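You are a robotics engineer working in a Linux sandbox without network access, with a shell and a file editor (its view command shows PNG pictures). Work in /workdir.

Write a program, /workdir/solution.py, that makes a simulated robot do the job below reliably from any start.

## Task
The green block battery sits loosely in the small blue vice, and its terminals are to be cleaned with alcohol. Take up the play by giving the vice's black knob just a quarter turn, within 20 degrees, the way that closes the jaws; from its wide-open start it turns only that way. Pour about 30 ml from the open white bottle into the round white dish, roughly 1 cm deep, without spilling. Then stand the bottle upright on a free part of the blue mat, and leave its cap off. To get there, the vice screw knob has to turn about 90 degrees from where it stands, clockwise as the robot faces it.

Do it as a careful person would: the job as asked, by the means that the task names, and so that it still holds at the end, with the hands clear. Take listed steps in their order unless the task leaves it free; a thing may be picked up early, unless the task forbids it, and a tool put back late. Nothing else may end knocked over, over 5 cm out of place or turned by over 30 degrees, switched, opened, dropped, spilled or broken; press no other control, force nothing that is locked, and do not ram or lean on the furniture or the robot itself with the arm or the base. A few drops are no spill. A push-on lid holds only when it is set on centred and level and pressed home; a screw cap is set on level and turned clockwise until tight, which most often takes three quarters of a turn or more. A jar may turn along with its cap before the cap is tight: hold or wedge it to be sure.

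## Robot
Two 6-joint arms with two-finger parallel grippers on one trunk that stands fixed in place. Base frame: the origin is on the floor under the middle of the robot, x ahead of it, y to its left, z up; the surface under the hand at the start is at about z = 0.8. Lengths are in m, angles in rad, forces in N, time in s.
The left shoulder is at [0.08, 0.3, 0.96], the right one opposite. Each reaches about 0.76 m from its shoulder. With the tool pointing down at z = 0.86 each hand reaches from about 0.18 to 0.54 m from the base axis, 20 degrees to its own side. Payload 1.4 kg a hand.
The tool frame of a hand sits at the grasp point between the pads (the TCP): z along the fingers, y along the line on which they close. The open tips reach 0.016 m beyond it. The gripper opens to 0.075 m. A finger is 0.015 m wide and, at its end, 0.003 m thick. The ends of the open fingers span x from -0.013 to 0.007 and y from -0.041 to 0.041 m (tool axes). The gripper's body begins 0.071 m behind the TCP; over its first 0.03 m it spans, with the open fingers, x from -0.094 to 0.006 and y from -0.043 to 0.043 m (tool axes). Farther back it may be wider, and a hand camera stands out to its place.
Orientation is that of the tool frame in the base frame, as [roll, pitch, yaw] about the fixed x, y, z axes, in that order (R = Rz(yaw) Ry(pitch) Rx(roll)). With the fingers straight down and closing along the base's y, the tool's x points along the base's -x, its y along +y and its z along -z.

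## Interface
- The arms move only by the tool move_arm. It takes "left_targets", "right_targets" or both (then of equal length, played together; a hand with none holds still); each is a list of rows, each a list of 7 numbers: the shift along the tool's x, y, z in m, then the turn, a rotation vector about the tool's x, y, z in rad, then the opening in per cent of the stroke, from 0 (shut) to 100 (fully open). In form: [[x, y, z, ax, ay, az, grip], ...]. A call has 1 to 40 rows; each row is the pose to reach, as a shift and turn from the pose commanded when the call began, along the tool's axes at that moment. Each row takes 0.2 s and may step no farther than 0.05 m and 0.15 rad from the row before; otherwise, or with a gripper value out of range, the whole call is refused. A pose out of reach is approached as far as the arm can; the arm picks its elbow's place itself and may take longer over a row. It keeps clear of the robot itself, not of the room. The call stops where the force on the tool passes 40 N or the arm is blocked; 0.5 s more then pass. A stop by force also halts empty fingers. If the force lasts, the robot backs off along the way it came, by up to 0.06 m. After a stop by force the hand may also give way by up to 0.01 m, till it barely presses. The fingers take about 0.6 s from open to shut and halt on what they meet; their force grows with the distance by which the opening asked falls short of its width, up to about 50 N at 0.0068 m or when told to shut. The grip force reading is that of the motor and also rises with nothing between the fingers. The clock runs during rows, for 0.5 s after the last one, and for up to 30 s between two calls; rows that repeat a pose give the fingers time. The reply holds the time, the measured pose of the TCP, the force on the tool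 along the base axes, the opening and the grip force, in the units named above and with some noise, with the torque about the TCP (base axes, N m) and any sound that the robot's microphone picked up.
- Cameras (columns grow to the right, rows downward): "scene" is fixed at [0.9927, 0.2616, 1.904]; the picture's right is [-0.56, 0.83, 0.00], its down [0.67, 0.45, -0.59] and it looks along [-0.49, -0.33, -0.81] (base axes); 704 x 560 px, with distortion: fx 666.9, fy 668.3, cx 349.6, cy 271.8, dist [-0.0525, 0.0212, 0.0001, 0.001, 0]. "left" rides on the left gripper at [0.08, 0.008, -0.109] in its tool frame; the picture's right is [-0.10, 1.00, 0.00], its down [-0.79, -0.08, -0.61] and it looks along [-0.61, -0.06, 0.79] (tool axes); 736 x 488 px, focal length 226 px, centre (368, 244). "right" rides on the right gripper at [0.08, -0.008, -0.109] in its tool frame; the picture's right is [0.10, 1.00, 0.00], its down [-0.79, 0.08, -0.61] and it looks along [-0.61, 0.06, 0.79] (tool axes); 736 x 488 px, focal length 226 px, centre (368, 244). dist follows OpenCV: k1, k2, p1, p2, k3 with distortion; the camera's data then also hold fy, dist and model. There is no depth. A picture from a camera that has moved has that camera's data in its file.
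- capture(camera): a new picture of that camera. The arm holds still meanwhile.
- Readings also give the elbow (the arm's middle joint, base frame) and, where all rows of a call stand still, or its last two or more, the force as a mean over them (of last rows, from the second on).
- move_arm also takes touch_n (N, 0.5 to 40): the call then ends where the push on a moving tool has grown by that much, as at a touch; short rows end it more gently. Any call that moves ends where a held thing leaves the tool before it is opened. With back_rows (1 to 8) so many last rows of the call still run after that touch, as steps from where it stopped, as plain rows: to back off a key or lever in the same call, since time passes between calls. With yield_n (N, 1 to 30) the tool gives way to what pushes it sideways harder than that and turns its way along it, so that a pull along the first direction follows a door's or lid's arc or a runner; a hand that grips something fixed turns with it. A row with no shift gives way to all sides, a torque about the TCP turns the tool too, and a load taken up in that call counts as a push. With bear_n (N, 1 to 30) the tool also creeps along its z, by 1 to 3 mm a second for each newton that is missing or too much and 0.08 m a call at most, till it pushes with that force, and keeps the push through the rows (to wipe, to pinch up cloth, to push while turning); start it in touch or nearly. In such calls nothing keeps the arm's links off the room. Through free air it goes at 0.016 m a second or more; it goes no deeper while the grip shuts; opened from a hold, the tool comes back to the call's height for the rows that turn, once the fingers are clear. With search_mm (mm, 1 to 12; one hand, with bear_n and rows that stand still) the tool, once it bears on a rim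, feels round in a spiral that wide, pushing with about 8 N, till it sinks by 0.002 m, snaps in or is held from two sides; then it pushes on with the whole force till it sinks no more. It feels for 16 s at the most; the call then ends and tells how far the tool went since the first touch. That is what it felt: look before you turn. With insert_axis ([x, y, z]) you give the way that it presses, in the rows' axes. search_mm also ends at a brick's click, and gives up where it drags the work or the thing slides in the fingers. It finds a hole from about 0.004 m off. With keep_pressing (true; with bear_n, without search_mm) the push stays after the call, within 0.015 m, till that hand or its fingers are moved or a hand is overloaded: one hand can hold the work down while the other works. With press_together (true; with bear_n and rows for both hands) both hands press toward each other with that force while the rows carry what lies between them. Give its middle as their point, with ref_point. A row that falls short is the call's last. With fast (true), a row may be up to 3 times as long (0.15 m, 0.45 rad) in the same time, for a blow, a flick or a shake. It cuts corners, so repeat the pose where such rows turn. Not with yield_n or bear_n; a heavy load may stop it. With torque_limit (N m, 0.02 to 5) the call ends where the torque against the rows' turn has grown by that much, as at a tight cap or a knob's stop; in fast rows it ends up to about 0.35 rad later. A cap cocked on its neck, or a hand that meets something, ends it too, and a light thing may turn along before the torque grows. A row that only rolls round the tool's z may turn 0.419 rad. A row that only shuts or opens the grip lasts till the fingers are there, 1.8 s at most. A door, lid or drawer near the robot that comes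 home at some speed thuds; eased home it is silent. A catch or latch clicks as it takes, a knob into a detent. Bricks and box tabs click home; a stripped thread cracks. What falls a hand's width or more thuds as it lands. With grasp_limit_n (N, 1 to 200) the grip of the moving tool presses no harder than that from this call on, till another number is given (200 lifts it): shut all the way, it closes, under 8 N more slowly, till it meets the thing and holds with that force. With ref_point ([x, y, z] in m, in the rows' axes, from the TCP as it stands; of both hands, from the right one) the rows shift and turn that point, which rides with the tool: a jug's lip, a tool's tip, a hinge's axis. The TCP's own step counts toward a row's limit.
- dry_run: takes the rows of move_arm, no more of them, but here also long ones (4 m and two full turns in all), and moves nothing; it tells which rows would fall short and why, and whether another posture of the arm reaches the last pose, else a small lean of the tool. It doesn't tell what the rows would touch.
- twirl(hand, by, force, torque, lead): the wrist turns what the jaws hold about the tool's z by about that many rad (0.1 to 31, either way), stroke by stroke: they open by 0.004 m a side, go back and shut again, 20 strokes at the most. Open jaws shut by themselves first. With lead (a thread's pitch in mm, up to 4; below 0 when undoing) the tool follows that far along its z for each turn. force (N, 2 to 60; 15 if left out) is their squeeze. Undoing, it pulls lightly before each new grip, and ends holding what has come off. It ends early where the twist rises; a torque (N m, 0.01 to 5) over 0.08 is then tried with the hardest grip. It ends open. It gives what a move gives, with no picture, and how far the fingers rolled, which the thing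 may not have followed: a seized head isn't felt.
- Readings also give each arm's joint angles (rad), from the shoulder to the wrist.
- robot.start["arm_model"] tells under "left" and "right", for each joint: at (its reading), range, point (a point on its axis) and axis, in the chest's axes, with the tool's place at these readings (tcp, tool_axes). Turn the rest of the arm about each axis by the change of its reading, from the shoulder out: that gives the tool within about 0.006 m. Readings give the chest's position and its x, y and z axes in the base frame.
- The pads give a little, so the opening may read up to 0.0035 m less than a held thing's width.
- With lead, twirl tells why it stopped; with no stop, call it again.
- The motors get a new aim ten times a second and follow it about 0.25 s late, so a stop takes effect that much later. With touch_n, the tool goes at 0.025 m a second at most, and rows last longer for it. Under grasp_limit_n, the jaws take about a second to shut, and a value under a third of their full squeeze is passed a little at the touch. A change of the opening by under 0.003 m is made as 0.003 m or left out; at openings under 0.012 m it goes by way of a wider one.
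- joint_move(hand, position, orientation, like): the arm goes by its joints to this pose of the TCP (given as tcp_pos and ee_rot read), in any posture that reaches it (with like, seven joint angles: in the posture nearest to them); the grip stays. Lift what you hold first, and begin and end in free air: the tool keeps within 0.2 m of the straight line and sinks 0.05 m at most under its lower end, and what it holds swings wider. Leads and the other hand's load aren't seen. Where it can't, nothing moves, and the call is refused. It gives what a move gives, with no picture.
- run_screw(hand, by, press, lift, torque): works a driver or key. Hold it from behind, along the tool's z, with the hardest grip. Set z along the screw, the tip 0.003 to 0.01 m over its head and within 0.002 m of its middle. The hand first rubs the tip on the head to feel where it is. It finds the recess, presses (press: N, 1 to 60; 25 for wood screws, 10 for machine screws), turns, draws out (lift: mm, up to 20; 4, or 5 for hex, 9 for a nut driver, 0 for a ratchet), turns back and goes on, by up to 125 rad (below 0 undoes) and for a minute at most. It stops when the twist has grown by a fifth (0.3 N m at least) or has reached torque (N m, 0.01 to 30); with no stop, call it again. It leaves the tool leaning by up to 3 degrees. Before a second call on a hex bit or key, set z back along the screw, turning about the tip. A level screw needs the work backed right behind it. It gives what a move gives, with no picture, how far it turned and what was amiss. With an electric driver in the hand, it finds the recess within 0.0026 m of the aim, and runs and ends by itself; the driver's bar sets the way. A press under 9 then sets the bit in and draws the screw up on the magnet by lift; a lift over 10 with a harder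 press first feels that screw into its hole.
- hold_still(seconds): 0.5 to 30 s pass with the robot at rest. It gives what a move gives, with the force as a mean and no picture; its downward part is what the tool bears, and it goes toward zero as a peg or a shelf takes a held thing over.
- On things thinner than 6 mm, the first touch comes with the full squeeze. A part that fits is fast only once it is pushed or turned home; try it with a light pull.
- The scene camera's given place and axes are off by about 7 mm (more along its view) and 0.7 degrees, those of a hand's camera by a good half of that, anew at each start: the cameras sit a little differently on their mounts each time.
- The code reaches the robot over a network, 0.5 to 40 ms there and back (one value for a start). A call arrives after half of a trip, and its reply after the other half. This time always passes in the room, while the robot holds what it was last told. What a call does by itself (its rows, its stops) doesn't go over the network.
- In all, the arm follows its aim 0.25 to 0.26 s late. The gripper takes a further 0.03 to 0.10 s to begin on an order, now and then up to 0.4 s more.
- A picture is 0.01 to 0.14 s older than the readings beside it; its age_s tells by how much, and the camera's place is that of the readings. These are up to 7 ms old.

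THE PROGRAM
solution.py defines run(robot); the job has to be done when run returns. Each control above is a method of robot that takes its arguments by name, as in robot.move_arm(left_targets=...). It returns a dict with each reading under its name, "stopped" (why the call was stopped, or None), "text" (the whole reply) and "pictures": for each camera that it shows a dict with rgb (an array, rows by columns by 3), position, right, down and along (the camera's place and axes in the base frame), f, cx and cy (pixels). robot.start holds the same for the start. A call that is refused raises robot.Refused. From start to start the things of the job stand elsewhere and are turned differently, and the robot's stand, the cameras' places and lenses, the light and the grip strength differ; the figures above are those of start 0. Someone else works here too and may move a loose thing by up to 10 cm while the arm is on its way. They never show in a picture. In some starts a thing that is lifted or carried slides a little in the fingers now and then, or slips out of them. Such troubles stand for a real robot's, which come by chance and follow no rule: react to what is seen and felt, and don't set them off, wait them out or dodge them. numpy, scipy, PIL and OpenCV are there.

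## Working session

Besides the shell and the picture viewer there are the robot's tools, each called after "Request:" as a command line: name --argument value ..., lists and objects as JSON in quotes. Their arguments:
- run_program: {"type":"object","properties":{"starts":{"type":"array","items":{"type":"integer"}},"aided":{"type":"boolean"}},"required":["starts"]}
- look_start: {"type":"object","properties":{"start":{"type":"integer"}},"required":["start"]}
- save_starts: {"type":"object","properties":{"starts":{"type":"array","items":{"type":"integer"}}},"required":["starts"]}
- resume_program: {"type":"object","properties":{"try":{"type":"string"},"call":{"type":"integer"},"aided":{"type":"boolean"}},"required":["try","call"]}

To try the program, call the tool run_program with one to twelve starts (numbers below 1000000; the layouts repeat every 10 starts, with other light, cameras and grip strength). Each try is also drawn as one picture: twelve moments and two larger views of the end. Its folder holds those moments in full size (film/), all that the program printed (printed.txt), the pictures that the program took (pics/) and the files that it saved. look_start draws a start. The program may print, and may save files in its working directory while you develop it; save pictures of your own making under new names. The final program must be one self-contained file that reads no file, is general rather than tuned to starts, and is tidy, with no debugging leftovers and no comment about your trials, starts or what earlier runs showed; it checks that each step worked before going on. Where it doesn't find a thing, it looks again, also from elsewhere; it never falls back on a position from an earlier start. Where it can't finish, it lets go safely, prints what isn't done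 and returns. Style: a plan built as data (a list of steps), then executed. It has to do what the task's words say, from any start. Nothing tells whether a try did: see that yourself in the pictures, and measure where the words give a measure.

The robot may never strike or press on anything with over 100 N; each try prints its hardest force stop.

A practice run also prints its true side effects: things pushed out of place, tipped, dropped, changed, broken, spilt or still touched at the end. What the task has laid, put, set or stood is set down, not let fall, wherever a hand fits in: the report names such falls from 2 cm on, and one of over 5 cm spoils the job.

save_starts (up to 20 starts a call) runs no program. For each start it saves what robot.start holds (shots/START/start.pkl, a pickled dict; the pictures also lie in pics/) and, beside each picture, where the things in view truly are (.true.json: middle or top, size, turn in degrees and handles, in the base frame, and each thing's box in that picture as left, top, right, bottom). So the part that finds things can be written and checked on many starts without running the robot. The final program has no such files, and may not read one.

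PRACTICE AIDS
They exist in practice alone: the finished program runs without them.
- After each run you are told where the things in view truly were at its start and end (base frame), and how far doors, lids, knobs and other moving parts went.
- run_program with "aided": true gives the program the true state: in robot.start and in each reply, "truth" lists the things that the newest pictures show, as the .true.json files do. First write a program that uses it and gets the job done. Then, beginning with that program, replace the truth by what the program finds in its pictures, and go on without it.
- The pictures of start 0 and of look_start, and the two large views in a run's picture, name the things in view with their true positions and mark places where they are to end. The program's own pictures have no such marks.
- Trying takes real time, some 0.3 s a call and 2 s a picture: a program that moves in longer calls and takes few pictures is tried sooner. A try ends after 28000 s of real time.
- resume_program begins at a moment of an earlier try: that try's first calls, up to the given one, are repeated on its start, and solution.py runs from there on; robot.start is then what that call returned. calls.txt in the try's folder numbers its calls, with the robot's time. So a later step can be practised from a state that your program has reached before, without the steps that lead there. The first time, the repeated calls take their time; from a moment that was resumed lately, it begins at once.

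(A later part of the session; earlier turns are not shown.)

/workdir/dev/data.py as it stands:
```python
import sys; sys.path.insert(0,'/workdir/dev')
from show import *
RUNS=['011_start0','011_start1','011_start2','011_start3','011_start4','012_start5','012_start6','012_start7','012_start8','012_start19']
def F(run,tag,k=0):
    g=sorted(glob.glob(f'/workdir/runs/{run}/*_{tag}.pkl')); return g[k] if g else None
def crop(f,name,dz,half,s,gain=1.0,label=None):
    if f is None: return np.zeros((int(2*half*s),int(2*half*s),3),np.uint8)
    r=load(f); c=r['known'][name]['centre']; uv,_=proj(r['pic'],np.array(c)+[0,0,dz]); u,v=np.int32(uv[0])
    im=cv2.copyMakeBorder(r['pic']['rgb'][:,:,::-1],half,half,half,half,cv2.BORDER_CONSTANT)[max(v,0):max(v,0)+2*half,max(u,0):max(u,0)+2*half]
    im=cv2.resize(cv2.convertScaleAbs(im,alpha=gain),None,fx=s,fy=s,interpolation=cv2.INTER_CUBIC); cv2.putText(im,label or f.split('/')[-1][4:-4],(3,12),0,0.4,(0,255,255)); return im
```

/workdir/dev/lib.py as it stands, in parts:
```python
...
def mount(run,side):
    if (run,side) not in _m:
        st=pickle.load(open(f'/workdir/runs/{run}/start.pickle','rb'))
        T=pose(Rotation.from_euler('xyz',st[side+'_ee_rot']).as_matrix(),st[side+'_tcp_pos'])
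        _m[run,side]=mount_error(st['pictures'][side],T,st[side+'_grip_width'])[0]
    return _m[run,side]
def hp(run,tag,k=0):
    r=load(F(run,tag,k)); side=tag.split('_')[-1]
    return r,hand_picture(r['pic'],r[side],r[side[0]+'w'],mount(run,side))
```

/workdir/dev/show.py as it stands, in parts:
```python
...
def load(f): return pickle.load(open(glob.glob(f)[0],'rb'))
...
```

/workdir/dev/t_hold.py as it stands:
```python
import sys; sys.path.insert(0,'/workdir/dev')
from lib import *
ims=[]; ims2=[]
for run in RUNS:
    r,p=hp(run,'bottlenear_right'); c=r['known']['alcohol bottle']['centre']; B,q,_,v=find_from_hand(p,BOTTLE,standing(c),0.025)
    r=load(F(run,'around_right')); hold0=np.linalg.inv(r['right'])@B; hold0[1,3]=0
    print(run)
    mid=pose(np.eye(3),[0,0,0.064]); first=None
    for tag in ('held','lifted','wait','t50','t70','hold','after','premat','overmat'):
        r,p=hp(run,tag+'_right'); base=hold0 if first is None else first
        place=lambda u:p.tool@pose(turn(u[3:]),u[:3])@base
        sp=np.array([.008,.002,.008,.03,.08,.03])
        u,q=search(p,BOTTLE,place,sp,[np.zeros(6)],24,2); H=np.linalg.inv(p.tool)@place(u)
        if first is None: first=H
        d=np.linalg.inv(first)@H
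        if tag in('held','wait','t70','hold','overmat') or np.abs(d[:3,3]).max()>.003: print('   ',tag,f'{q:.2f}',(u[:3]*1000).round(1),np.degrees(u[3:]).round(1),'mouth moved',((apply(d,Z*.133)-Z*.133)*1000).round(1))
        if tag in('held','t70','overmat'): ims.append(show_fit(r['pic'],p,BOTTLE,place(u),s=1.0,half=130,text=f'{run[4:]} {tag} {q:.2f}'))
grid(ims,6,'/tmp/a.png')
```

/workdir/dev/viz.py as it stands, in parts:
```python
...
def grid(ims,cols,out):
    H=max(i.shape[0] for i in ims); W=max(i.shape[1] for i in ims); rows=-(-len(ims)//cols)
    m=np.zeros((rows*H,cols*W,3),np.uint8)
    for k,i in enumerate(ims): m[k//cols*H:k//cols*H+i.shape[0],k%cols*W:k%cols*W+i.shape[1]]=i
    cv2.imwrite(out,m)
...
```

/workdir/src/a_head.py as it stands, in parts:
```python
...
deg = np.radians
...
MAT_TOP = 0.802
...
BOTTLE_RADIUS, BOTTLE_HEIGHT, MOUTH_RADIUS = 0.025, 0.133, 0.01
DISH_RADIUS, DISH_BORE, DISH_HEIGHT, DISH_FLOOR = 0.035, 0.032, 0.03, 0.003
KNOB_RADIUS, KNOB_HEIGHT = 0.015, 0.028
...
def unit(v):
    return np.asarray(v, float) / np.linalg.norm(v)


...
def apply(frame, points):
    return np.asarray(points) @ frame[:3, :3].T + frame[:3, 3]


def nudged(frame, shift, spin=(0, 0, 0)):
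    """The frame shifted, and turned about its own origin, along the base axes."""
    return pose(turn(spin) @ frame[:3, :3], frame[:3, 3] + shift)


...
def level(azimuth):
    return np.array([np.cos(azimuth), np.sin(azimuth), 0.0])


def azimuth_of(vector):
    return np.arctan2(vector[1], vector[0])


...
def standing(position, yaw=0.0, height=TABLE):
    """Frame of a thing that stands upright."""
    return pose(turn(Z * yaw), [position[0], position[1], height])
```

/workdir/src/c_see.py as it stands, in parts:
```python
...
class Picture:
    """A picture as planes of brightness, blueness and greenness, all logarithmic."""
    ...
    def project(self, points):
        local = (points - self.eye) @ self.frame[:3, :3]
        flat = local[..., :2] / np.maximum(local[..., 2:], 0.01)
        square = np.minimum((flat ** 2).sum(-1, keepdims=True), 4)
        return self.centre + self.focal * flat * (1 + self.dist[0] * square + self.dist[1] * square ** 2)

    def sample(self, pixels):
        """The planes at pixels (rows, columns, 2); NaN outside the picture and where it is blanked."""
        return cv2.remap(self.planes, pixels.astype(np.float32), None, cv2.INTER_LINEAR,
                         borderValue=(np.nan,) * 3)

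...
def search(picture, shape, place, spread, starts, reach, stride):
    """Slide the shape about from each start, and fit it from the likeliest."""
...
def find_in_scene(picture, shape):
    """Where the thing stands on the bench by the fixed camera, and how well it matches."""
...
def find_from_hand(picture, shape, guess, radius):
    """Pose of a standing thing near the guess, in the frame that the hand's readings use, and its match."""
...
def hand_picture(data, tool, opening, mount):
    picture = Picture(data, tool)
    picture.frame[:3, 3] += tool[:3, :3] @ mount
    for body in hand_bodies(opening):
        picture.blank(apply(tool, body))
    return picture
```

View /tmp/a.png

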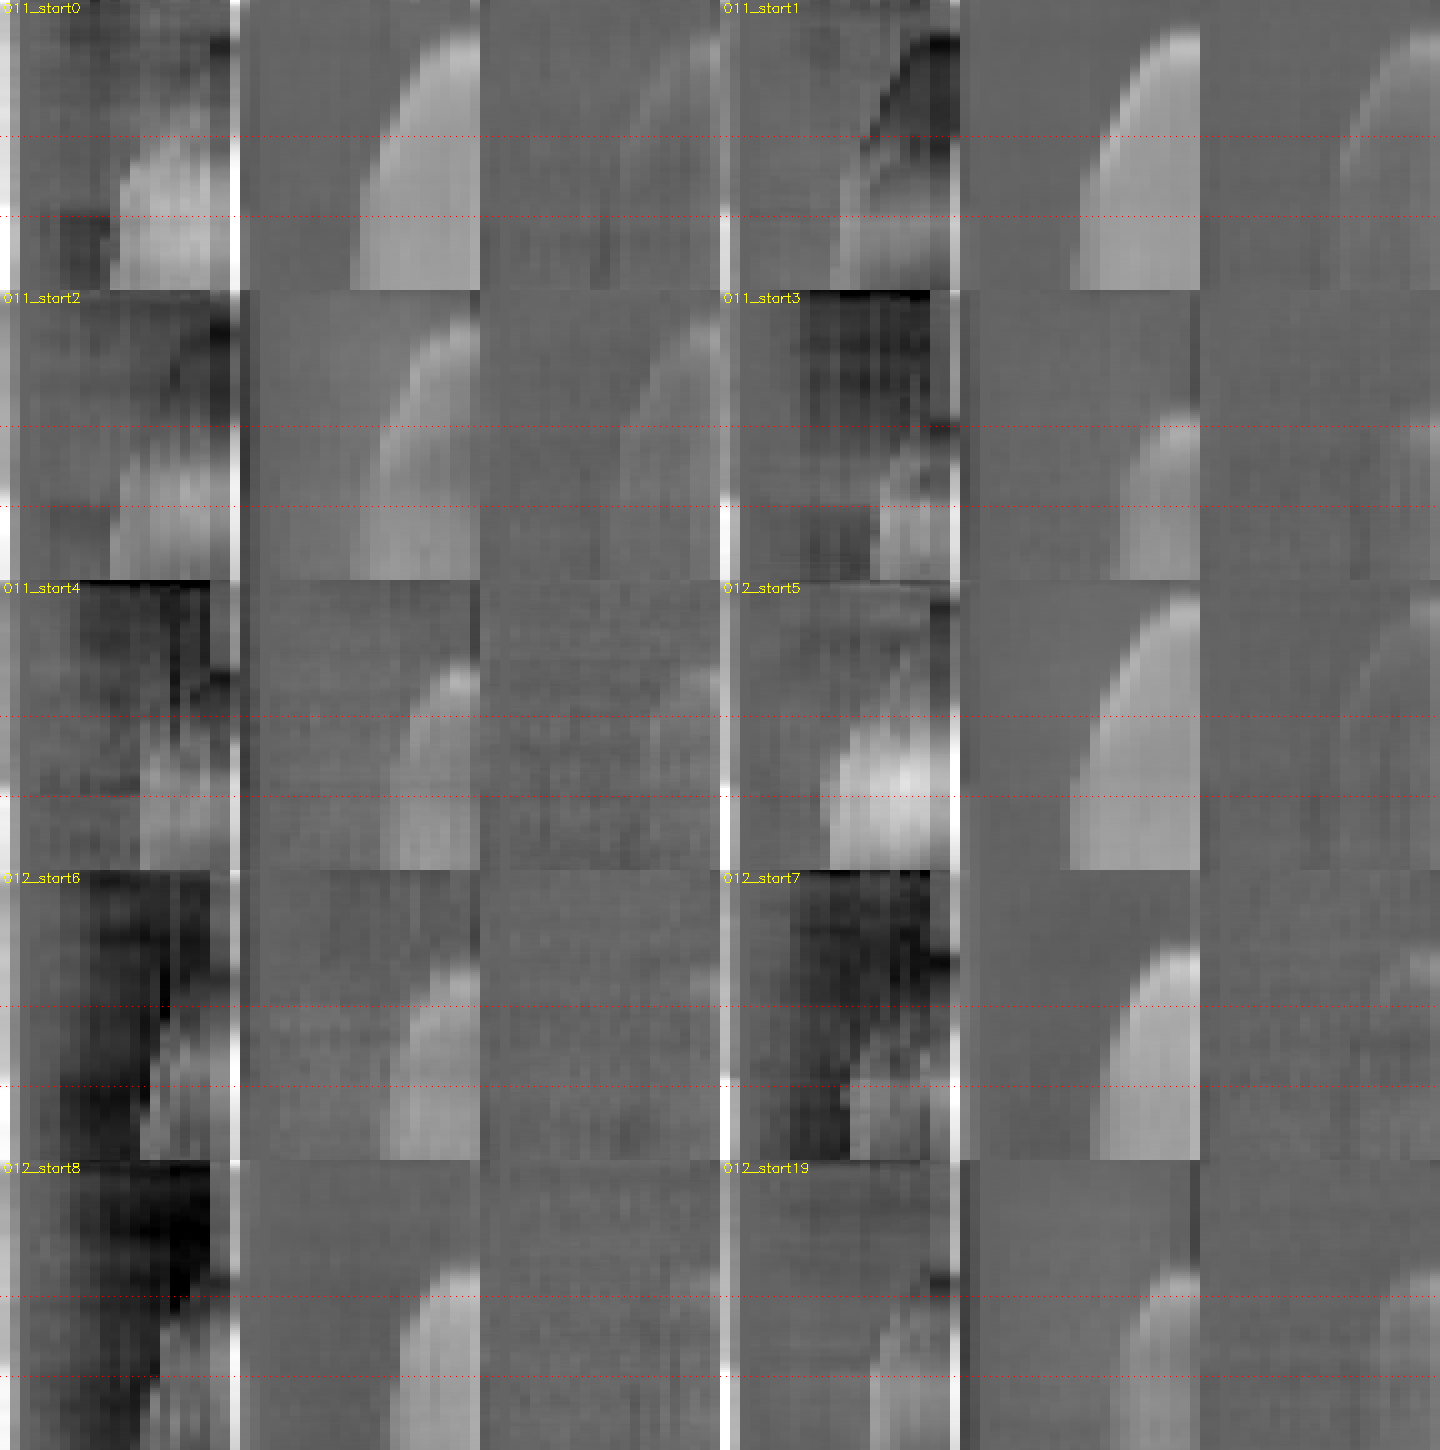

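View /tmp/b.png

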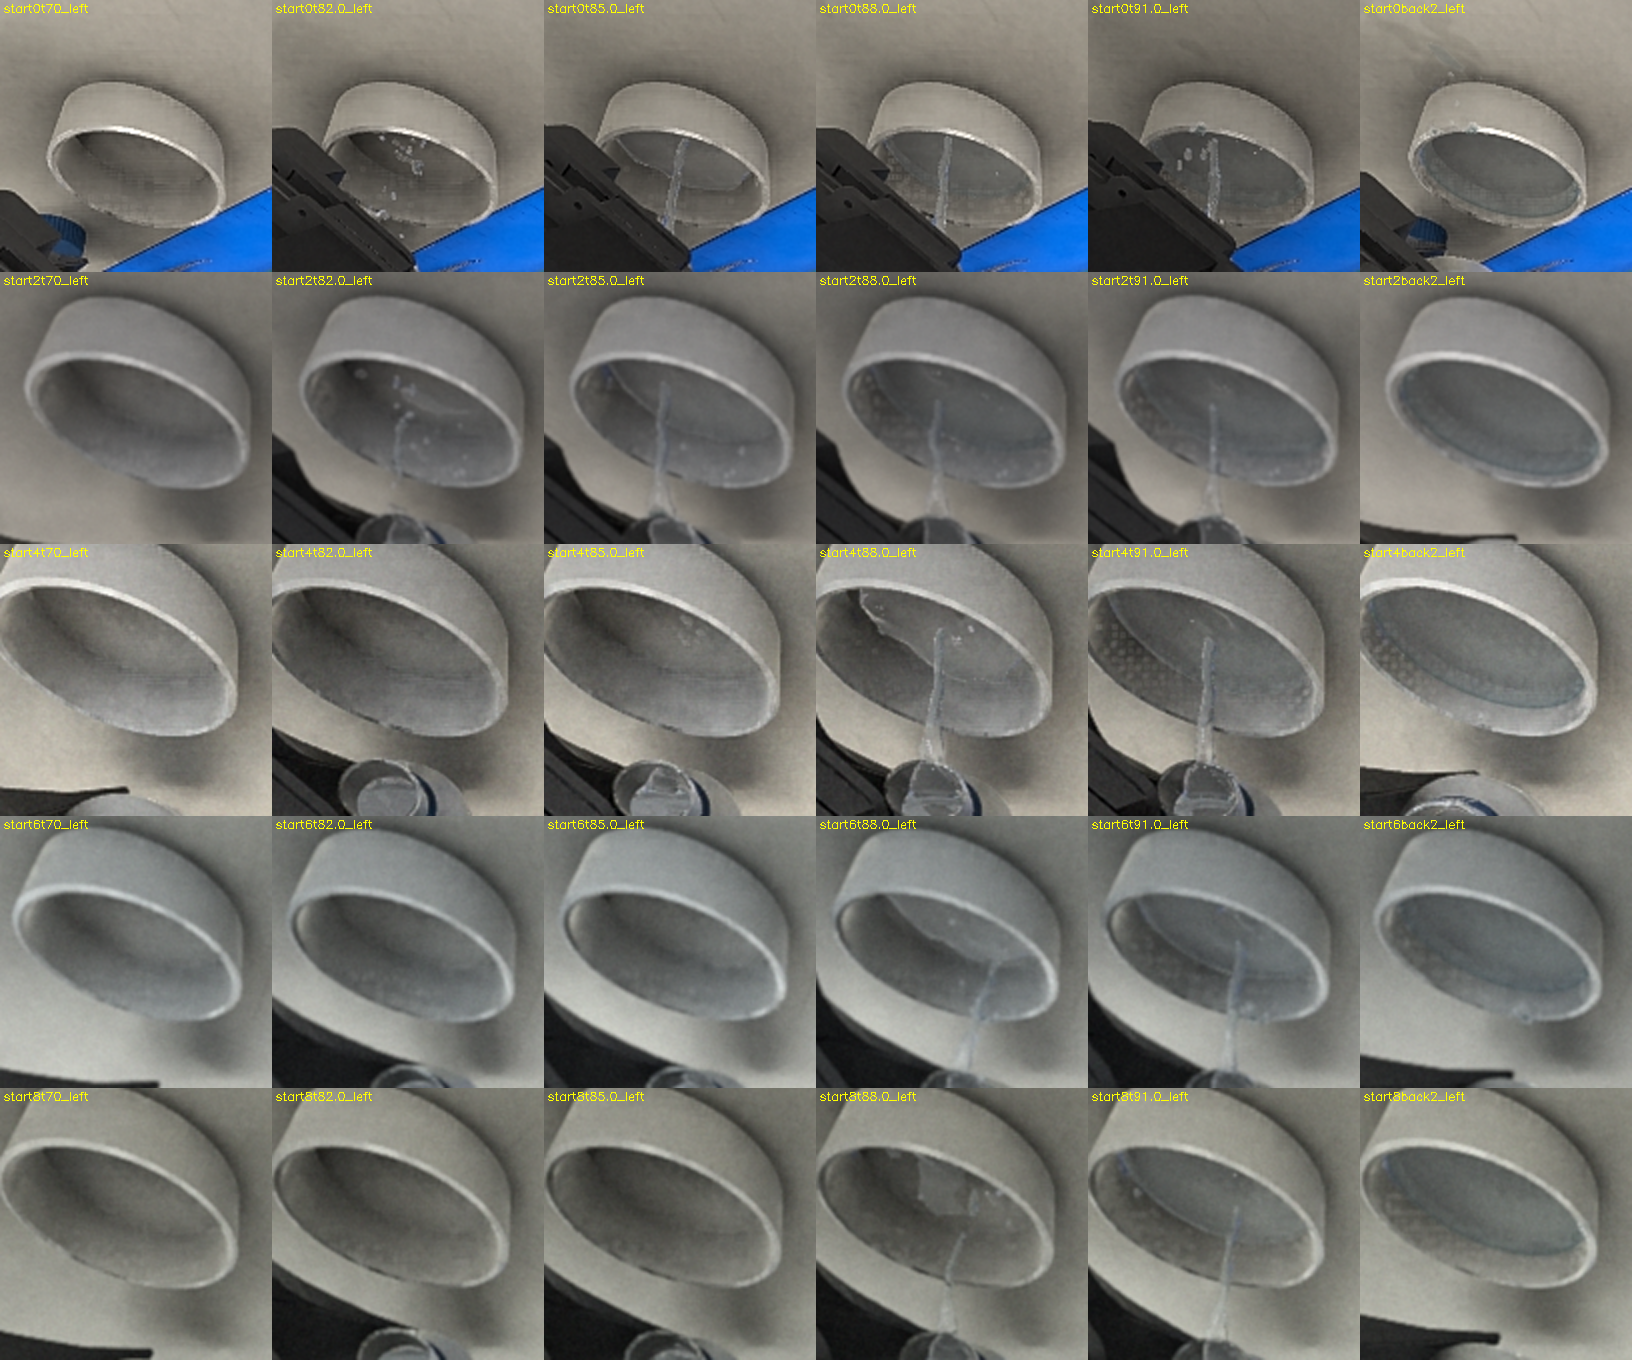

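```bash
cd /workdir; python dev/t_hold.py 2>&1 | grep -v Warn; for r in runs/011_start{1,2,3,4} runs/012_start{5,6,7,8,19}; do echo $r $(grep '  down' $r/log.txt | python -c "
import sys,re
for l in sys.stdin:
    v=[float(x) for x in re.findall(r'-?\d+\.?\d*(?:e-?\d+)?',l)]; print('%.0f/%.0f'%((v[3]-v[0])*1000,(v[9]-.8685)*1000),end=' ')
"); done; cat > /tmp/v.py <<'E'
import sys; sys.path.insert(0,'/workdir/dev')
from lib import *
ims=[]
for run in RUNS[:9:2]:
    for tag in ('wait_right','t50_right','t70_right','hold_right'):
        ims.append(cv2.resize(load(F(run,tag))['pic']['rgb'][:,:,::-1],None,fx=.55,fy=.55,interpolation=cv2.INTER_AREA))
grid(ims,4,'/tmp/b.png')
E
python /tmp/v.py
```

```text
011_start0
    held 0.49 [ 1.2  0.2 -0.8] [-0.3 -3.   0.7] mouth moved [-0. -0.  0.]
    wait 0.47 [-0.5  0.3  0.1] [-0.2 -1.3  0.5] mouth moved [-0.4 -1.4  0.1]
    t70 0.55 [-0.3 -0.3 -0.4] [-0.2  0.   0.2] mouth moved [ 0.4 -0.5  0.4]
    hold 0.52 [-0.3 -0.4 -0.8] [-0.2  0.   0.1] mouth moved [ 0.2 -0.8  0.7]
    overmat 0.46 [-0.4  0.4 -0.3] [-0.2 -1.3  0.3] mouth moved [-1.  -1.5  0.2]
011_start1
    held 0.44 [-0.5  0.5 -1. ] [-0.3 -0.5  0.6] mouth moved [-0. -0. -0.]
    wait 0.47 [-0.1 -0.1  1. ] [-0.3  0.7  0.3] mouth moved [ 1.8  0.5 -0.3]
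    t70 0.51 [0.6 0.3 0.3] [-0.3  0.9  0.2] mouth moved [ 1.   0.5 -0.6]
    hold 0.49 [-0.1  0.2  0.9] [-0.2  0.5  0. ] mouth moved [ 1.2  0.9 -0.3]
    overmat 0.42 [-0.2  0.3 -0.2] [-0.1 -1.   0.2] mouth moved [-1.1 -0.7  0.3]
011_start2
    held 0.47 [-2.3  0.3  0.3] [ 0.4 -2.8 -0.7] mouth moved [-0. -0.  0.]
    wait 0.51 [-0.3  0.4  0.6] [ 0.2 -0.2 -0.3] mouth moved [-0.4  0.8 -0.1]
    t70 0.54 [0.3 0.5 0.3] [ 0.2  0.7 -0.1] mouth moved [ 0.1  1.4 -0.4]
    hold 0.52 [0.4 0.5 0.5] [ 0.3  0.7 -0.3] mouth moved [-0.   1.6 -0.6]
    overmat 0.46 [-0.   0.4  0.3] [ 0.1 -1.1 -0.1] mouth moved [-1.3 -0.6 -0.2]
011_start3
    held 0.49 [-0.4 -0.6 -0.8] [ 0.2 -3.8 -0.3] mouth moved [0. 0. 0.]
    wait 0.48 [ 0.3 -0.4 -0.7] [ 0.2  0.5 -0.3] mouth moved [-0.   0.   0.1]
    t70 0.57 [ 0.5 -0.5 -0.1] [ 0.1 -0.2 -0.1] mouth moved [-0.1 -0.7 -0.4]
    hold 0.52 [ 0.5 -0.1 -0.1] [-0.  -0.   0.1] mouth moved [-0.1 -0.4 -0.4]
    overmat 0.46 [-0.2  0.3  0.2] [-0.2 -0.6  0.3] mouth moved [-0.3 -0.6  0.1]
011_start4
    held 0.52 [-0.6  0.8 -0.8] [ 0.5 -2.1 -1. ] mouth moved [-0.  0.  0.]
    wait 0.51 [-0.2  0.2 -0.1] [0.1 0.  0. ] mouth moved [-0.1  0.2  0.2]
    t70 0.53 [0.2 0.2 0.1] [-0.1  0.5  0.6] mouth moved [ 0.8 -0.1 -0.2]
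    hold 0.50 [-0.1  0.3  0.5] [-0.1 -0.2  0.5] mouth moved [ 0.3 -0.2 -0.1]
    overmat 0.50 [-0.8  0.4  0. ] [-0.3 -1.6  0.7] mouth moved [-1.3 -1.3  0.7]
012_start5
    held 0.54 [-1.8  0.2 -1.3] [-0.6 -0.9  1.3] mouth moved [ 0. -0.  0.]
    wait 0.48 [-0.6 -0.3  0.8] [ 0.1 -0.5 -0.1] mouth moved [ 0.4 -0.1  0.2]
    t70 0.53 [-0.4  0.1  0.8] [ 0.1 -0.2 -0.1] mouth moved [0.6 0.5 0. ]
    hold 0.49 [-0.6 -0.3  0.2] [ 0.2 -0.7 -0.2] mouth moved [-0.4 -0.1  0.4]
    after 0.41 [0.3 0.4 1.7] [ 0.3 -3.2 -0.4] mouth moved [-2.6  0.1 -1.2]
    premat 0.50 [ 0.5 -0.1  0.3] [ 0.2 -5.5 -0.3] mouth moved [-6.3 -1.9 -0.9]
    overmat 0.46 [ 0.7  0.2 -0.1] [ 0.2 -6.4 -0.3] mouth moved [-7.8 -2.2 -1.1]
012_start6
    held 0.64 [ 1.  -0.3  0.4] [-0.5  2.1  1.4] mouth moved [-0. -0.  0.]
    wait 0.57 [-0.2 -0.4  0.2] [0.  0.1 0.2] mouth moved [ 0.6 -0.1  0.1]
    t70 0.50 [ 0.  -0.6 -0.6] [ 0.2 -0.2 -0.2] mouth moved [-0.1 -0.8  0.2]
    hold 0.52 [ 0.3 -1.1 -0.9] [ 0.2 -0.3 -0.3] mouth moved [-0.2 -1.5  0.1]
    overmat 0.53 [ 0.9  0.6 -1.7] [-0.  -1.9  0.1] mouth moved [-2.8 -2.7 -0.2]
012_start7
    held 0.51 [ 0.2  0.3 -1.2] [ 0.  -0.  -0.1] mouth moved [-0. -0.  0.]
    wait 0.52 [-0.1  0.1  0.4] [ 0.  -0.2 -0.1] mouth moved [-0.   0.3 -0.1]
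    t70 0.50 [ 0.1 -0.2  0.2] [-0.1  0.3 -0. ] mouth moved [ 0.5  0.2 -0.1]
    hold 0.48 [ 0.  -0.3  0.1] [ 0. -0.  0.] mouth moved [ 0.3 -0.2 -0.1]
    overmat 0.50 [-0.3  0.  -0.4] [ 0.  -1.2 -0.1] mouth moved [-1.3 -1.1  0.4]
012_start8
    held 0.57 [ 1.1  0.3 -1.4] [-0.6  0.9  1.1] mouth moved [-0. -0.  0.]
    wait 0.54 [ 0.  -0.3  0.1] [0.  0.3 0.1] mouth moved [ 0.5  0.2 -0.1]
    t70 0.57 [-0.1  0.2 -0.3] [ 0.1  0.8 -0.2] mouth moved [-0.1  0.8  0.2]
    hold 0.56 [-0.4 -0.2 -0.1] [ 0.2  0.7 -0.5] mouth moved [0.1 0.9 0.4]
    overmat 0.46 [ 3.9 -0.2 -7.4] [ 0.3 -4.7 -0.6] mouth moved [ -6.3 -11.8  -0.8]
012_start19
    held 0.49 [-1.4  0.3 -0.8] [ 0.5 -2.5 -0.9] mouth moved [-0.  0.  0.]
    wait 0.49 [0.4 0.3 0.1] [ 0.3  0.6 -0.3] mouth moved [-0.5  0.9 -0.3]
    t50 0.54 [3.  0.4 1.9] [-0.1 -3.1  0.3] mouth moved [-1.8 -3.3 -3.8]
    t70 0.52 [2.7 0.8 2. ] [-0.1 -3.7  0.4] mouth moved [-2.3 -3.8 -3.8]
    hold 0.46 [3.  0.7 2. ] [-0.1 -3.8  0.3] mouth moved [-2.4 -4.  -4. ]
    after 0.45 [2.2 0.3 1.9] [-0.1 -2.8  0.3] mouth moved [-1.4 -2.7 -3.1]
    premat 0.53 [ 1.6 -0.1  1.7] [-0.1 -4.7  0.2] mouth moved [-2.1 -5.  -2.8]
    overmat 0.45 [6.5 0.1 2.9] [-0.3 -7.4  0.5] mouth moved [-4.1 -9.1 -8.2]
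runs/011_start1 1/25 0/19 3/19 3/14 5/12 4/8 4/4 5/1 8/0 12/0 16/0
runs/011_start2 0/22 3/20 3/15 4/13 4/9 3/4 5/2 7/0 11/0 15/0 19/0
runs/011_start3 -1/24 0/21 2/19 3/16 4/13 4/9 4/5 4/0 7/0 10/0 14/0 18/0
runs/011_start4 3/26 3/22 2/17 3/13 3/9 4/6 3/2 5/0 9/0 13/0 17/0
runs/012_start5 2/24 5/23 4/18 4/14 4/9 4/6 3/1 7/1 11/1 15/1 19/1
runs/012_start6 1/23 1/20 6/20 4/15 6/12 6/8 5/4 6/0 9/0 13/0 17/0
runs/012_start7 5/28 6/25 5/20 5/16 4/12 4/8 2/2 5/1 8/0 12/0 16/0 20/0
runs/012_start8 0/21 0/17 1/14 2/11 3/8 3/4 3/1 8/1 11/1 15/0 18/0
runs/012_start19 1/14 1/9 2/7 2/2 4/1 8/1 12/1 16/1 20/0
```

View /tmp/b.png

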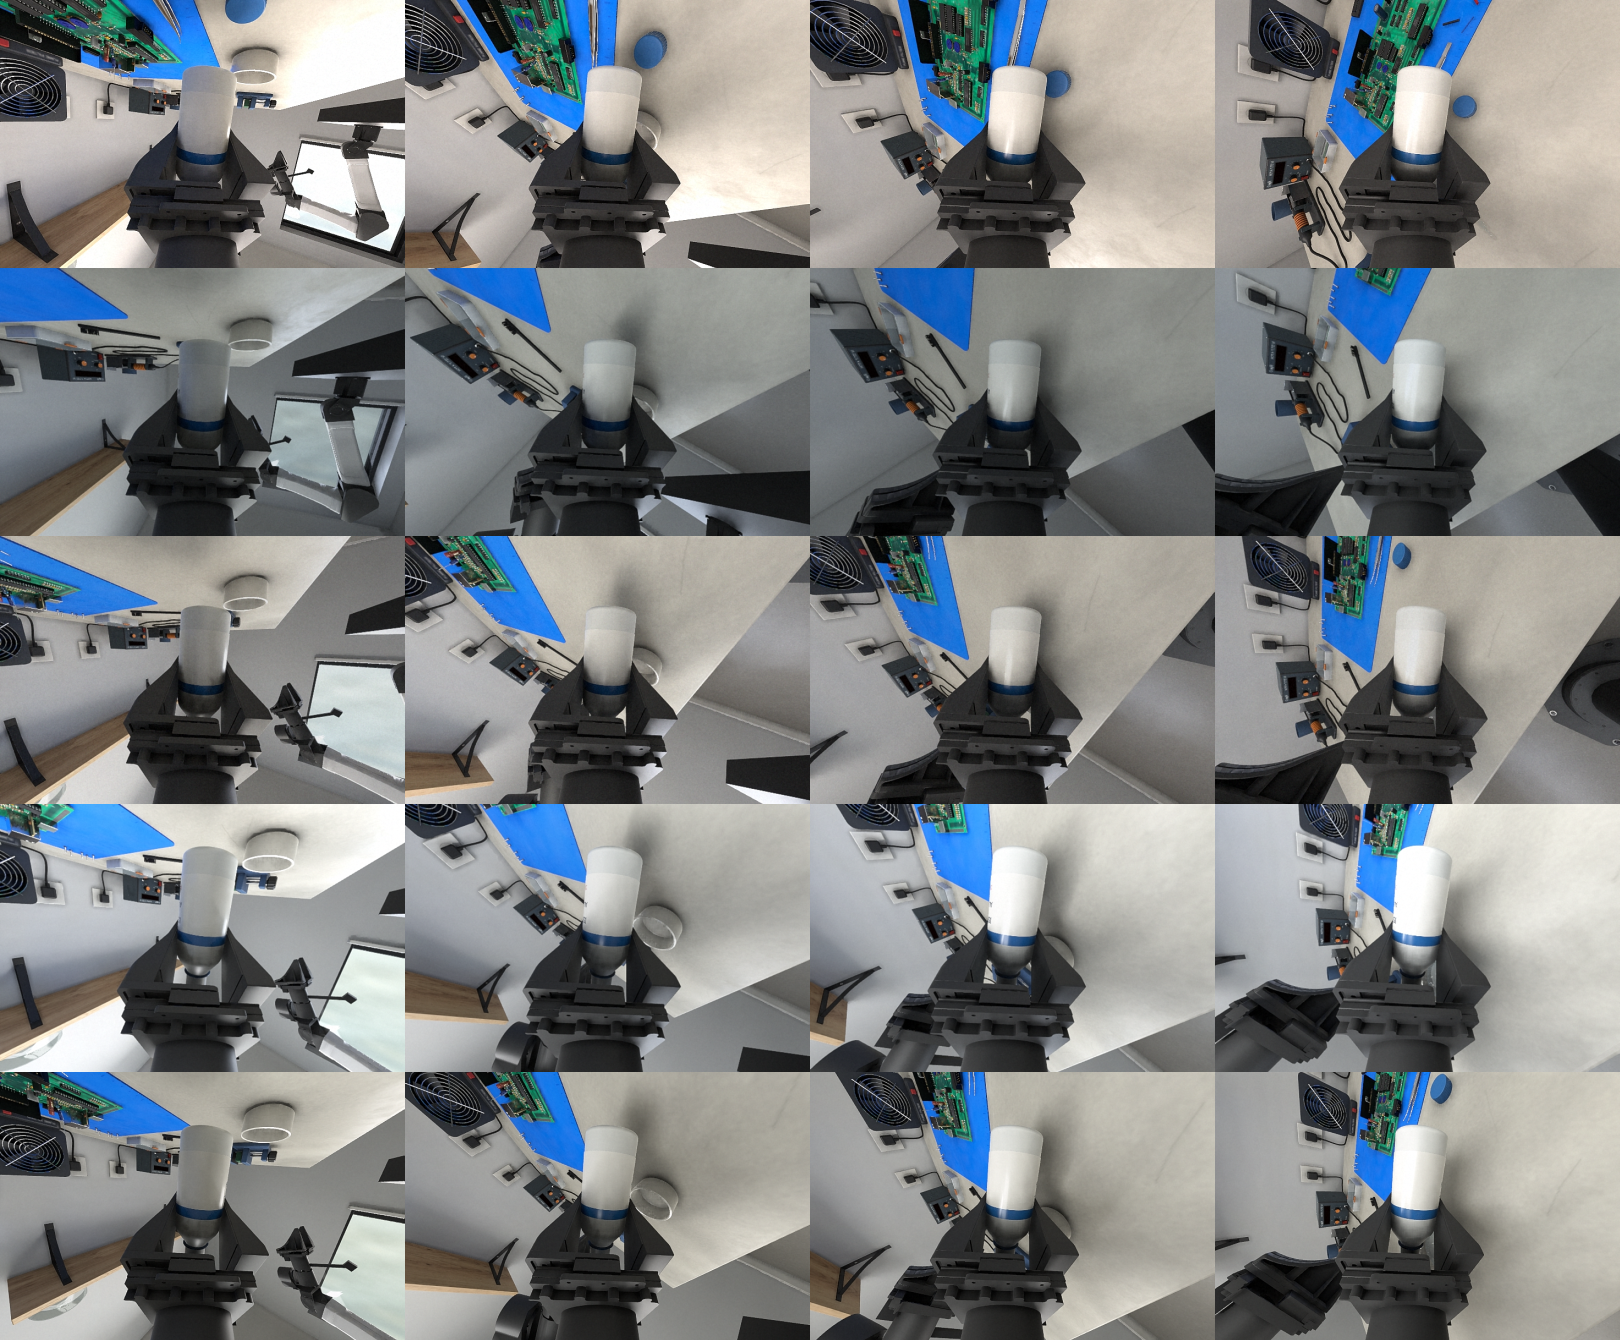

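```bash
cd /workdir; sed -i 's/DISH_RADIUS, DISH_BORE, DISH_HEIGHT, DISH_FLOOR = 0.035, 0.032, 0.03, 0.003$/DISH_RADIUS, DISH_BORE, DISH_HEIGHT, DISH_FLOOR = 0.035, 0.032, 0.03, 0.0039/' src/a_head.py
cat > dev/t_gauge.py <<'E'
import sys; sys.path.insert(0,'/workdir/dev')
from lib import *
import re,warnings
warnings.simplefilter('ignore')
zs=np.arange(-0.008,0.0301,0.00025); az=deg(np.arange(-60,61,1.5))
if not os.path.exists('/tmp/walls2.pkl'):
  out={}
  for run in RUNS:
    files=sorted(glob.glob(f'runs/{run}/*_left.pkl')); files=[f for f in files if re.search(r'_(empty|t\d|hold|back|after)',f)]
    r,p=hp(run,'empty_left'); g=standing(r['known']['solvent dish']['centre']); f,q,seen,v=find_from_hand(p,DISH,g,0.025); rows=[]
    for fn in files:
        r=load(fn); p=hand_picture(r['pic'],r['left'],0.0,mount(run,'left'))
        eye=apply(np.linalg.inv(seen),p.eye); a0=azimuth_of(-eye)
        W=np.array([[DISH_BORE*level(a0+a)+Z*z for a in az] for z in zs])
        rows.append((fn.split('_')[-2],p.sample(p.project(apply(seen,W))),r['t']))
    out[run]=rows
  pickle.dump(out,open('/tmp/walls2.pkl','wb'))
out=pickle.load(open('/tmp/walls2.pkl','rb'))
def read(wall,dry):
    ch=wall-dry; t=np.where(np.abs(ch[...,0])<0.45,ch[...,1],np.nan)
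    lo,hi=np.nanpercentile(t,[20,80],axis=1,keepdims=True)
    prof=np.nanmean(np.clip(t,lo,hi),1)
    k=np.r_[-np.ones(10),0,np.ones(10)]/10
    st=np.convolve(np.nan_to_num(prof),k,'same'); ok=(zs>0.004)&(zs<0.0265)
    i=np.argmax(np.where(ok,st,-1))
    tint=prof[(zs>-0.004)&(zs<0.004)].mean()-prof[(zs>0.02)&(zs<0.027)].mean()
    return zs[i],st[i],tint,np.isnan(t).mean()
for run,rows in out.items():
    dry=np.mean([r[1] for r in rows[1:4]],0); print(run)
    R=[read(r[1],dry) for r in rows]
    print('   ',' '.join(f'{r[0][:5]:>5}' for r in rows))
    print('  z',' '.join(f'{x[0]*1000:5.1f}' for x in R))
    print('  s',' '.join(f'{x[1]*1000:5.0f}' for x in R))
    print('  t',' '.join(f'{x[2]*1000:5.0f}' for x in R))
    print('  n',' '.join(f'{x[3]*100:5.0f}' for x in R))
E
python dev/t_gauge.py
```

```text
011_start0
    empty   t50   t70 t71.5 t73.0 t74.5 t76.0 t77.5 t79.0 t80.5 t82.0 t83.5 t85.0 t86.5 t88.0 t89.5 t91.0 t92.5  hold  hold  hold  back back2 after
  z   4.0   4.0  26.3   6.8  10.5  18.8  10.5  18.5  15.0  15.0   9.5   6.3   7.3  10.0  13.5  15.8  19.3  21.3  23.8  24.8  25.5  25.8  25.8  25.5
  s    20     4     2     2     2     2     3     1     2     1     2     3    24    34    44    48    48    42    45    49    46    61    60    60
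  t    15     4    -2    -2    -3    -3    -5    -6    -6    -7    -5    12    44    53    61    60    57    42    15     7    -3   -13   -13    -3
  n    14     0     0     0     0     0     0     0     0     0     0     0     1     1     0     3     5     4     4     4     5     0     0     4
011_start1
    empty   t50   t70 t71.5 t73.0 t74.5 t76.0 t77.5 t79.0 t80.5 t82.0 t83.5 t85.0 t86.5 t88.0 t89.5 t91.0 t92.5  hold  hold  hold  back back2 after
  z   4.0   4.0  15.3  19.5  18.3   6.0  17.5  20.0  19.5  20.0  19.3   4.8   8.3  10.0  13.0  15.3  18.3  20.8  23.3  24.8  25.5  25.8  25.8  25.5
  s    12     3     1     1     1     1     1     1     1     1     2     2    22    29    54    58    57    58    61    59    59    73    73    79
  t    13     4    -3    -1    -2    -1    -2    -1    -1    -2     3    12    43    51    62    63    64    50    20     5    -0   -13   -13    -8
  n     0     0     0     0     0     0     0     0     0     0     0     0     2     0     0     0     0     0     0     0     0     0     0     0
011_start2
    empty   t50   t70 t71.5 t73.0 t74.5 t76.0 t77.5 t79.0 t80.5 t82.0 t83.5 t85.0 t86.5 t88.0 t89.5 t91.0 t92.5  hold  hold  hold  back back2 after
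  z   4.0   7.8  19.5  16.3  14.8  26.3  19.3   6.8  17.5  13.8  24.0  25.0   6.5  10.0  13.3  15.8  18.8  21.8  24.3  24.8  25.3  26.3  26.3  25.8
  s    10     3     2     2     3     2     2     3     2     2     3     3    11    12    34    28    27    34    34    38    38    48    48    62
  t     9     4    -2    -1    -2    -0     1     2    -0    -2     2    11    21    29    31    34    32    18     5    -3    -4   -18   -16   -10
  n     0     0     0     0     0     0     0     0     0     0     0     0     0     0     0     0     0     0     0     0     0     0     0     1
011_start3
    empty   t50   t70 t71.5 t73.0 t74.5 t76.0 t77.5 t79.0 t80.5 t82.0 t83.5 t85.0 t86.5 t88.0 t89.5 t91.0 t92.5  hold  hold  hold  back back2 after
  z   4.0   4.0  15.8  18.3  21.0  17.0  25.3  17.5  23.0  18.8  20.0  19.0  25.0  24.5  24.5  24.5   7.0   9.8  12.0  13.3  14.5  14.3  14.3  14.0
  s    11     3     1     1     2     2     3     2     2     3     2     2     4     3     4     4    16    27    26    40    43    54    53    68
  t     8     1    -0    -1    -2    -2    -1    -3    -3    -4    -3    -3    -3    -4    -4     6    36    44    50    51    54    50    49    64
  n     0     0     0     0     0     0     0     0     0     0     0     0     0     0     0     0     0     0     0     1     0     0     0     1
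011_start4
    empty   t50   t70 t71.5 t73.0 t74.5 t76.0 t77.5 t79.0 t80.5 t82.0 t83.5 t85.0 t86.5 t88.0 t89.5 t91.0 t92.5  hold  hold  hold  back back2 after
  z   4.5   9.3  17.0   6.0   8.8  22.5  20.0  15.0  21.0  13.8  15.3  24.3  24.8  18.5   4.8   8.5  11.8  14.8  16.8  18.0  19.5  19.3  19.3  19.3
  s    10     2     3     3     4     3     3     6     4     4     4     5     7     6     6    22    25    41    43    46    52    60    60    72
  t    12     1    -1    -0    -2    -4     3    -1     2     1     3     1     2     5    26    35    56    59    58    57    56    46    50    63
  n     0     0     0     0     0     0     0     0     0     0     0     0     0     0     0     0     0     0     0     0     0     0     0     0
012_start5
    empty   t50   t70 t71.5 t73.0 t74.5 t76.0 t77.5 t79.0 t80.5 t82.0 t83.5 t85.0 t86.5 t88.0 t89.5 t91.0 t92.5  hold  hold  hold  back back2 after
  z   4.3   4.5   9.8  20.8  23.0  20.5  22.3   8.8  19.3  20.3   4.0   6.8   8.0  12.0  15.5  17.3  20.3  22.5  25.3  26.3  26.3  26.3  26.3  26.3
  s    19     7     1     2     2     1     1     1     1     2     2    20    28    31    39    50    53    53    49    44    39    45    43    49
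  t    20     6    -2    -4    -4    -5    -5    -7    -6    -7    -0    40    43    51    57    54    47    22    -3    -5    -7   -15   -15    -5
  n     1     0     0     0     0     0     0     0     0     0     0     0     0     0     0     0     0     0     0     0     1     0     0     6
012_start6
    empty   t50   t70 t71.5 t73.0 t74.5 t76.0 t77.5 t79.0 t80.5 t82.0 t83.5 t85.0 t86.5 t88.0 t89.5 t91.0 t92.5  hold  hold  hold  back back2 after
  z   4.3   4.0  24.8  12.5   6.3  16.3  16.8  20.5  14.0   7.3  13.8  25.5  13.8   6.8   4.0   7.0  10.0  13.0  15.0  17.3  17.8  17.8  18.0  17.8
  s    12     3     3     1     3     2     4     3     4     5     4     3     3     7     5    17    21    33    40    38    40    50    53    66
  t    18     7    -4    -3    -2    -2     0     3    -0     3     0     1     1    10    19    44    46    54    52    53    55    49    49    68
  n     0     0     0     0     0     0     0     0     0     0     0     0     0     0     0     0     0     0     0     0     0     0     0     2
012_start7
    empty   t50   t70 t71.5 t73.0 t74.5 t76.0 t77.5 t79.0 t80.5 t82.0 t83.5 t85.0 t86.5 t88.0 t89.5 t91.0 t92.5  hold  hold  hold  back back2 after
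  z   4.8   4.0   6.5  14.3  13.3  14.3   6.3  17.0  13.5   5.8  19.0  13.8   5.5   5.0   6.8   9.3  12.8  15.0  17.5  19.0  20.3  20.0  19.8  20.0
  s     8     2     1     1     2     3     2     2     3     3     2     3     4    10    21    36    36    61    63    66    62    81    78    83
  t    16     3    -1    -2    -3    -4    -5    -4    -6    -2    -3     2     0    22    44    59    66    69    71    69    58    59    60    65
  n     2     0     0     0     0     0     0     0     0     0     0     0     0     0     0     0     0     0     0     0     0     0     0     4
012_start8
    empty   t50   t70 t71.5 t73.0 t74.5 t76.0 t77.5 t79.0 t80.5 t82.0 t83.5 t85.0 t86.5 t88.0 t89.5 t91.0 t92.5  hold  hold  hold  back back2 after
  z   4.8   4.0  23.5   9.0  20.3  17.5  24.3  19.0  11.8  19.5  24.3   8.8  11.0   7.8   6.3   4.0  10.0  11.3  13.5  16.3  16.8  16.5  16.3  16.3
  s    13     3     2     2     2     1     2     2     2     2     3     2     3     2     3    18    38    39    52    51    53    65    64    67
  t    12     3    -0    -2    -3    -3    -4    -4    -6    -6    -7    -6    -7    -5     2    30    48    56    60    56    64    59    58    70
  n     0     0     0     0     0     0     0     0     0     0     0     0     0     0     0     0     0     0     0     0     0     0     0     2
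012_start19
    empty   t50   t70 t71.5 t73.0 t74.5 t76.0 t77.5 t79.0 t80.5 t82.0 t83.5 t85.0 t86.5 t88.0 t89.5 t91.0 t92.5  hold  hold  hold  back back2 after
  z   4.0  11.8  18.5  15.5  25.0  26.3  13.5  19.8  15.0  26.3  26.3  26.3  26.3  12.3  15.3   4.0   8.8  10.8  13.5  15.3  16.5  16.5  16.5  16.0
  s     5     1     1     1     2     2     2     2     2     1     3     3     4     4     3     3    11    20    38    40    36    59    56    76
  t    -0    -1     1     0     0    -2    -3    -2    -1    -2    -1    -3    -3    -3    -1    12    20    32    38    36    37    38    39    54
  n     1     0     0     0     0     0     0     0     0     0     0     0     0     0     0     0     0     0     0     0     0     0     0     0
```

```bash
cd /workdir; cat > dev/t_mat.py <<'E'
import sys; sys.path.insert(0,'/workdir/dev')
from lib import *
import re,warnings
warnings.simplefilter('ignore')
cache='/tmp/matcache.pkl'
C=pickle.load(open(cache,'rb')) if os.path.exists(cache) else {}
ims=[]
for run in RUNS:
    r=load(F(run,'park_scene')); p=Picture(r['pic'])
    if run not in C:
        d={}
        for name,shape,tag in (('vice screw knob',VICE,'vice35_left'),('alcohol bottle',BOTTLE,'bottlenear_right'),('solvent dish',DISH,'wait_right'),('lid',CAP,None)):
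            f,q=find_in_scene(p,shape); h=None
            if tag:
                rr,pp=hp(run,tag); h=find_from_hand(pp,shape,standing(rr['known'][name]['centre']),0.025)[0][:3,3]
            d[name]=(f[:3,3],q,h,np.array([*r['known'][name]['centre'][:2],.8]))
        rr,pp=hp(run,'empty_left'); d['dishL']=find_from_hand(pp,DISH,standing(rr['known']['solvent dish']['centre']),0.025)[0][:3,3]
        C[run]=d; pickle.dump(C,open(cache,'wb'))
    d=C[run]; print(run,' '.join(f'{k[:6]} q{v[1]:.2f} s{((v[0]-v[3])[:2]*1000).round()} h{None if v[2] is None else ((v[2]-v[3])*1000).round()}' for k,v in d.items() if k!='dishL'),((d['dishL']-d['solvent dish'][3])*1000).round())
    spins=[np.cross(unit(v[0]-p.eye),unit([*v[2][:2],.8]-p.eye)) for k,v in d.items() if k!='dishL' and v[2] is not None]
    # read-frame error at set-down
    ra=load(F(run,'around_right')); hold=np.linalg.inv(ra['right'])@standing(d['alcohol bottle'][2],height=d['alcohol bottle'][2][2]); hold[1,3]=0
    ro=load(F(run,'overmat_right')); err=apply(ro['right']@hold,Z*0.0665)-ro['known']['alcohol bottle']['centre']
    M=np.array(r['known']['blue bench mat']['centre']); corner=M+[-.18,.32,.001]
    xs=corner[0]+np.arange(-.08,.25,.001); ys=corner[1]+np.arange(-.25,.08,.001); G=np.dstack([*np.meshgrid(xs,ys,indexing='ij'),np.full((len(xs),len(ys)),MAT_TOP)])
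    for label,spin in (('median',np.median(spins,0)),('mean',np.mean(spins,0)),('bottle',spins[1])):
        pc=Picture(r['pic']); pc.frame=nudged(pc.frame,0,spin)
        T=pc.sample(pc.project(G)); b=np.nan_to_num(T[...,1]); m=b>0.5*np.percentile(b,90)
        fx=np.median(m[:,150:220].argmax(0)); ly=np.median(330-m[110:160,::-1].argmax(1))
        print('     ',label,'edge err',fx-80,ly-250,'| final true offset',(np.array([fx-80,ly-250])-err[:2]*1000).round(),'blue',np.percentile(b[m],[1,10,50,90]).round(2))
    ims.append(cv2.cvtColor(np.uint8(np.clip(b*100,0,255))[::-1,::-1],cv2.COLOR_GRAY2BGR))
grid(ims,5,'/tmp/a.png')
E
python dev/t_mat.py
```

```text
011_start0 vice s q0.50 s[-8.  0.] h[ 6. -1. -1.] alcoho q0.57 s[-8.  3.] h[-7. -0.  9.] solven q0.69 s[-9.  2.] h[-4. -6.  8.] lid q0.74 s[-10.   1.] hNone [6. 0. 4.]
      median edge err -3.0 -2.0 | final true offset [-5.  1.] blue [1.   1.46 1.82 2.02]
      mean edge err -1.0 -3.0 | final true offset [-3.  0.] blue [0.99 1.44 1.82 2.02]
      bottle edge err -7.0 -2.0 | final true offset [-9.  1.] blue [1.   1.45 1.82 2.02]
011_start1 vice s q0.52 s[-0. 11.] h[2. 1. 2.] alcoho q0.54 s[-2.  8.] h[1. 0. 1.] solven q0.61 s[-3.  9.] h[ 1. -2.  1.] lid q0.74 s[-1.  8.] hNone [-1.  3.  2.]
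      median edge err 5.0 -2.0 | final true offset [ 1. -2.] blue [1.06 1.37 1.92 2.28]
      mean edge err 4.0 -2.0 | final true offset [ 0. -2.] blue [1.06 1.37 1.92 2.28]
      bottle edge err 5.0 -2.0 | final true offset [ 1. -2.] blue [1.06 1.37 1.92 2.28]
011_start2 vice s q0.47 s[-1. 10.] h[ 4. -1. -1.] alcoho q0.35 s[1. 8.] h[-3. -1.  7.] solven q0.67 s[-1.  9.] h[-4.  4.  8.] lid q0.73 s[2. 9.] hNone [ 2. -0.  3.]
      median edge err -1.0 0.0 | final true offset [ 1. -1.] blue [1.04 1.37 1.89 2.15]
      mean edge err 2.0 1.0 | final true offset [4. 0.] blue [1.03 1.36 1.89 2.15]
      bottle edge err -1.0 0.0 | final true offset [ 1. -1.] blue [1.04 1.37 1.89 2.15]
011_start3 vice s q0.58 s[7. 7.] h[  5.  -0. -10.] alcoho q0.60 s[6. 4.] h[-7.  9. 12.] solven q0.73 s[6. 5.] h[-7. -2. 10.] lid q0.47 s[ 67. 221.] hNone [ 3. -3. -7.]
      median edge err -4.0 -3.0 | final true offset [-1. -9.] blue [1.1  1.39 1.96 2.4 ]
      mean edge err -1.0 1.0 | final true offset [ 2. -5.] blue [1.1  1.39 1.96 2.4 ]
      bottle edge err -5.0 8.0 | final true offset [-2.  2.] blue [1.1  1.39 1.95 2.4 ]
011_start4 vice s q0.52 s[-3. 33.] h[ 3.  0. -4.] alcoho q0.58 s[-3. 20.] h[2. 6. 5.] solven q0.51 s[-7. 26.] h[-0.  2.  4.] lid q0.67 s[-5. 20.] hNone [ 1.  7. -2.]
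      median edge err 3.0 -4.0 | final true offset [ 2. -8.] blue [0.93 1.21 1.69 1.93]
      mean edge err 4.0 -2.0 | final true offset [ 3. -6.] blue [0.93 1.21 1.69 1.93]
      bottle edge err 4.0 4.0 | final true offset [3. 0.] blue [0.93 1.2  1.69 1.93]
012_start5 vice s q0.53 s[-10.  14.] h[ 4.  0. -4.] alcoho q0.58 s[-5.  4.] h[ 3.  1. -3.] solven q0.55 s[-7.  8.] h[-0. -1.  2.] lid q0.68 s[-4.  8.] hNone [ 2.  3. -1.]
      median edge err 7.0 4.0 | final true offset [3. 3.] blue [0.87 1.11 1.55 1.8 ]
      mean edge err 6.0 4.0 | final true offset [2. 3.] blue [0.87 1.11 1.55 1.8 ]
      bottle edge err 6.0 7.0 | final true offset [2. 6.] blue [0.87 1.1  1.55 1.8 ]
012_start6 vice s q0.50 s[ 13. -10.] h[ 4. -0. -1.] alcoho q0.57 s[12. -8.] h[ 7.  1. -9.] solven q0.62 s[ 13. -11.] h[ 7. -2. -6.] lid q0.71 s[ 9. -6.] hNone [-1.  2.  2.]
      median edge err 7.0 -3.0 | final true offset [-1. -3.] blue [0.82 1.06 1.46 1.68]
      mean edge err 7.0 -2.0 | final true offset [-1. -2.] blue [0.82 1.05 1.46 1.68]
      bottle edge err 9.0 -1.0 | final true offset [ 1. -1.] blue [0.82 1.05 1.46 1.67]
012_start7 vice s q0.60 s[13. 50.] h[ 3.  1. -7.] alcoho q0.59 s[ 9. 34.] h[ 1.  5. -4.] solven q0.55 s[11. 40.] h[ -3. -10.  -0.] lid q0.81 s[14. 34.] hNone [ 1. 11. -1.]
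      median edge err 5.0 1.0 | final true offset [-4.  7.] blue [0.86 1.06 1.54 1.77]
      mean edge err 4.0 1.0 | final true offset [-5.  7.] blue [0.86 1.07 1.55 1.78]
      bottle edge err 5.0 11.0 | final true offset [-4. 17.] blue [0.86 1.05 1.54 1.77]
012_start8 vice s q0.57 s[ 8. 10.] h[ 2.  0. -3.] alcoho q0.63 s[6. 5.] h[ 5.  3. -8.] solven q0.61 s[7. 6.] h[ 6. -2. -5.] lid q0.71 s[6. 6.] hNone [1. 3. 0.]
      median edge err 8.0 -2.0 | final true offset [-7. -4.] blue [0.94 1.24 1.74 1.96]
      mean edge err 7.0 -1.0 | final true offset [-8. -3.] blue [0.94 1.25 1.74 1.96]
      bottle edge err 8.0 3.0 | final true offset [-7.  1.] blue [0.94 1.24 1.74 1.96]
012_start19 vice s q0.52 s[-15.  15.] h[ 3. -0. -1.] alcoho q0.57 s[-15.  12.] h[-3.  1.  5.] solven q0.55 s[-15.  14.] h[-4.  1.  6.] lid q0.72 s[-15.  12.] hNone [-1.  3.  2.]
      median edge err 0.0 2.0 | final true offset [ 1. -0.] blue [1.   1.36 1.82 2.05]
      mean edge err 2.0 2.0 | final true offset [ 3. -0.] blue [1.   1.36 1.82 2.05]
      bottle edge err -1.0 5.0 | final true offset [-0.  3.] blue [1.   1.34 1.82 2.05]
```

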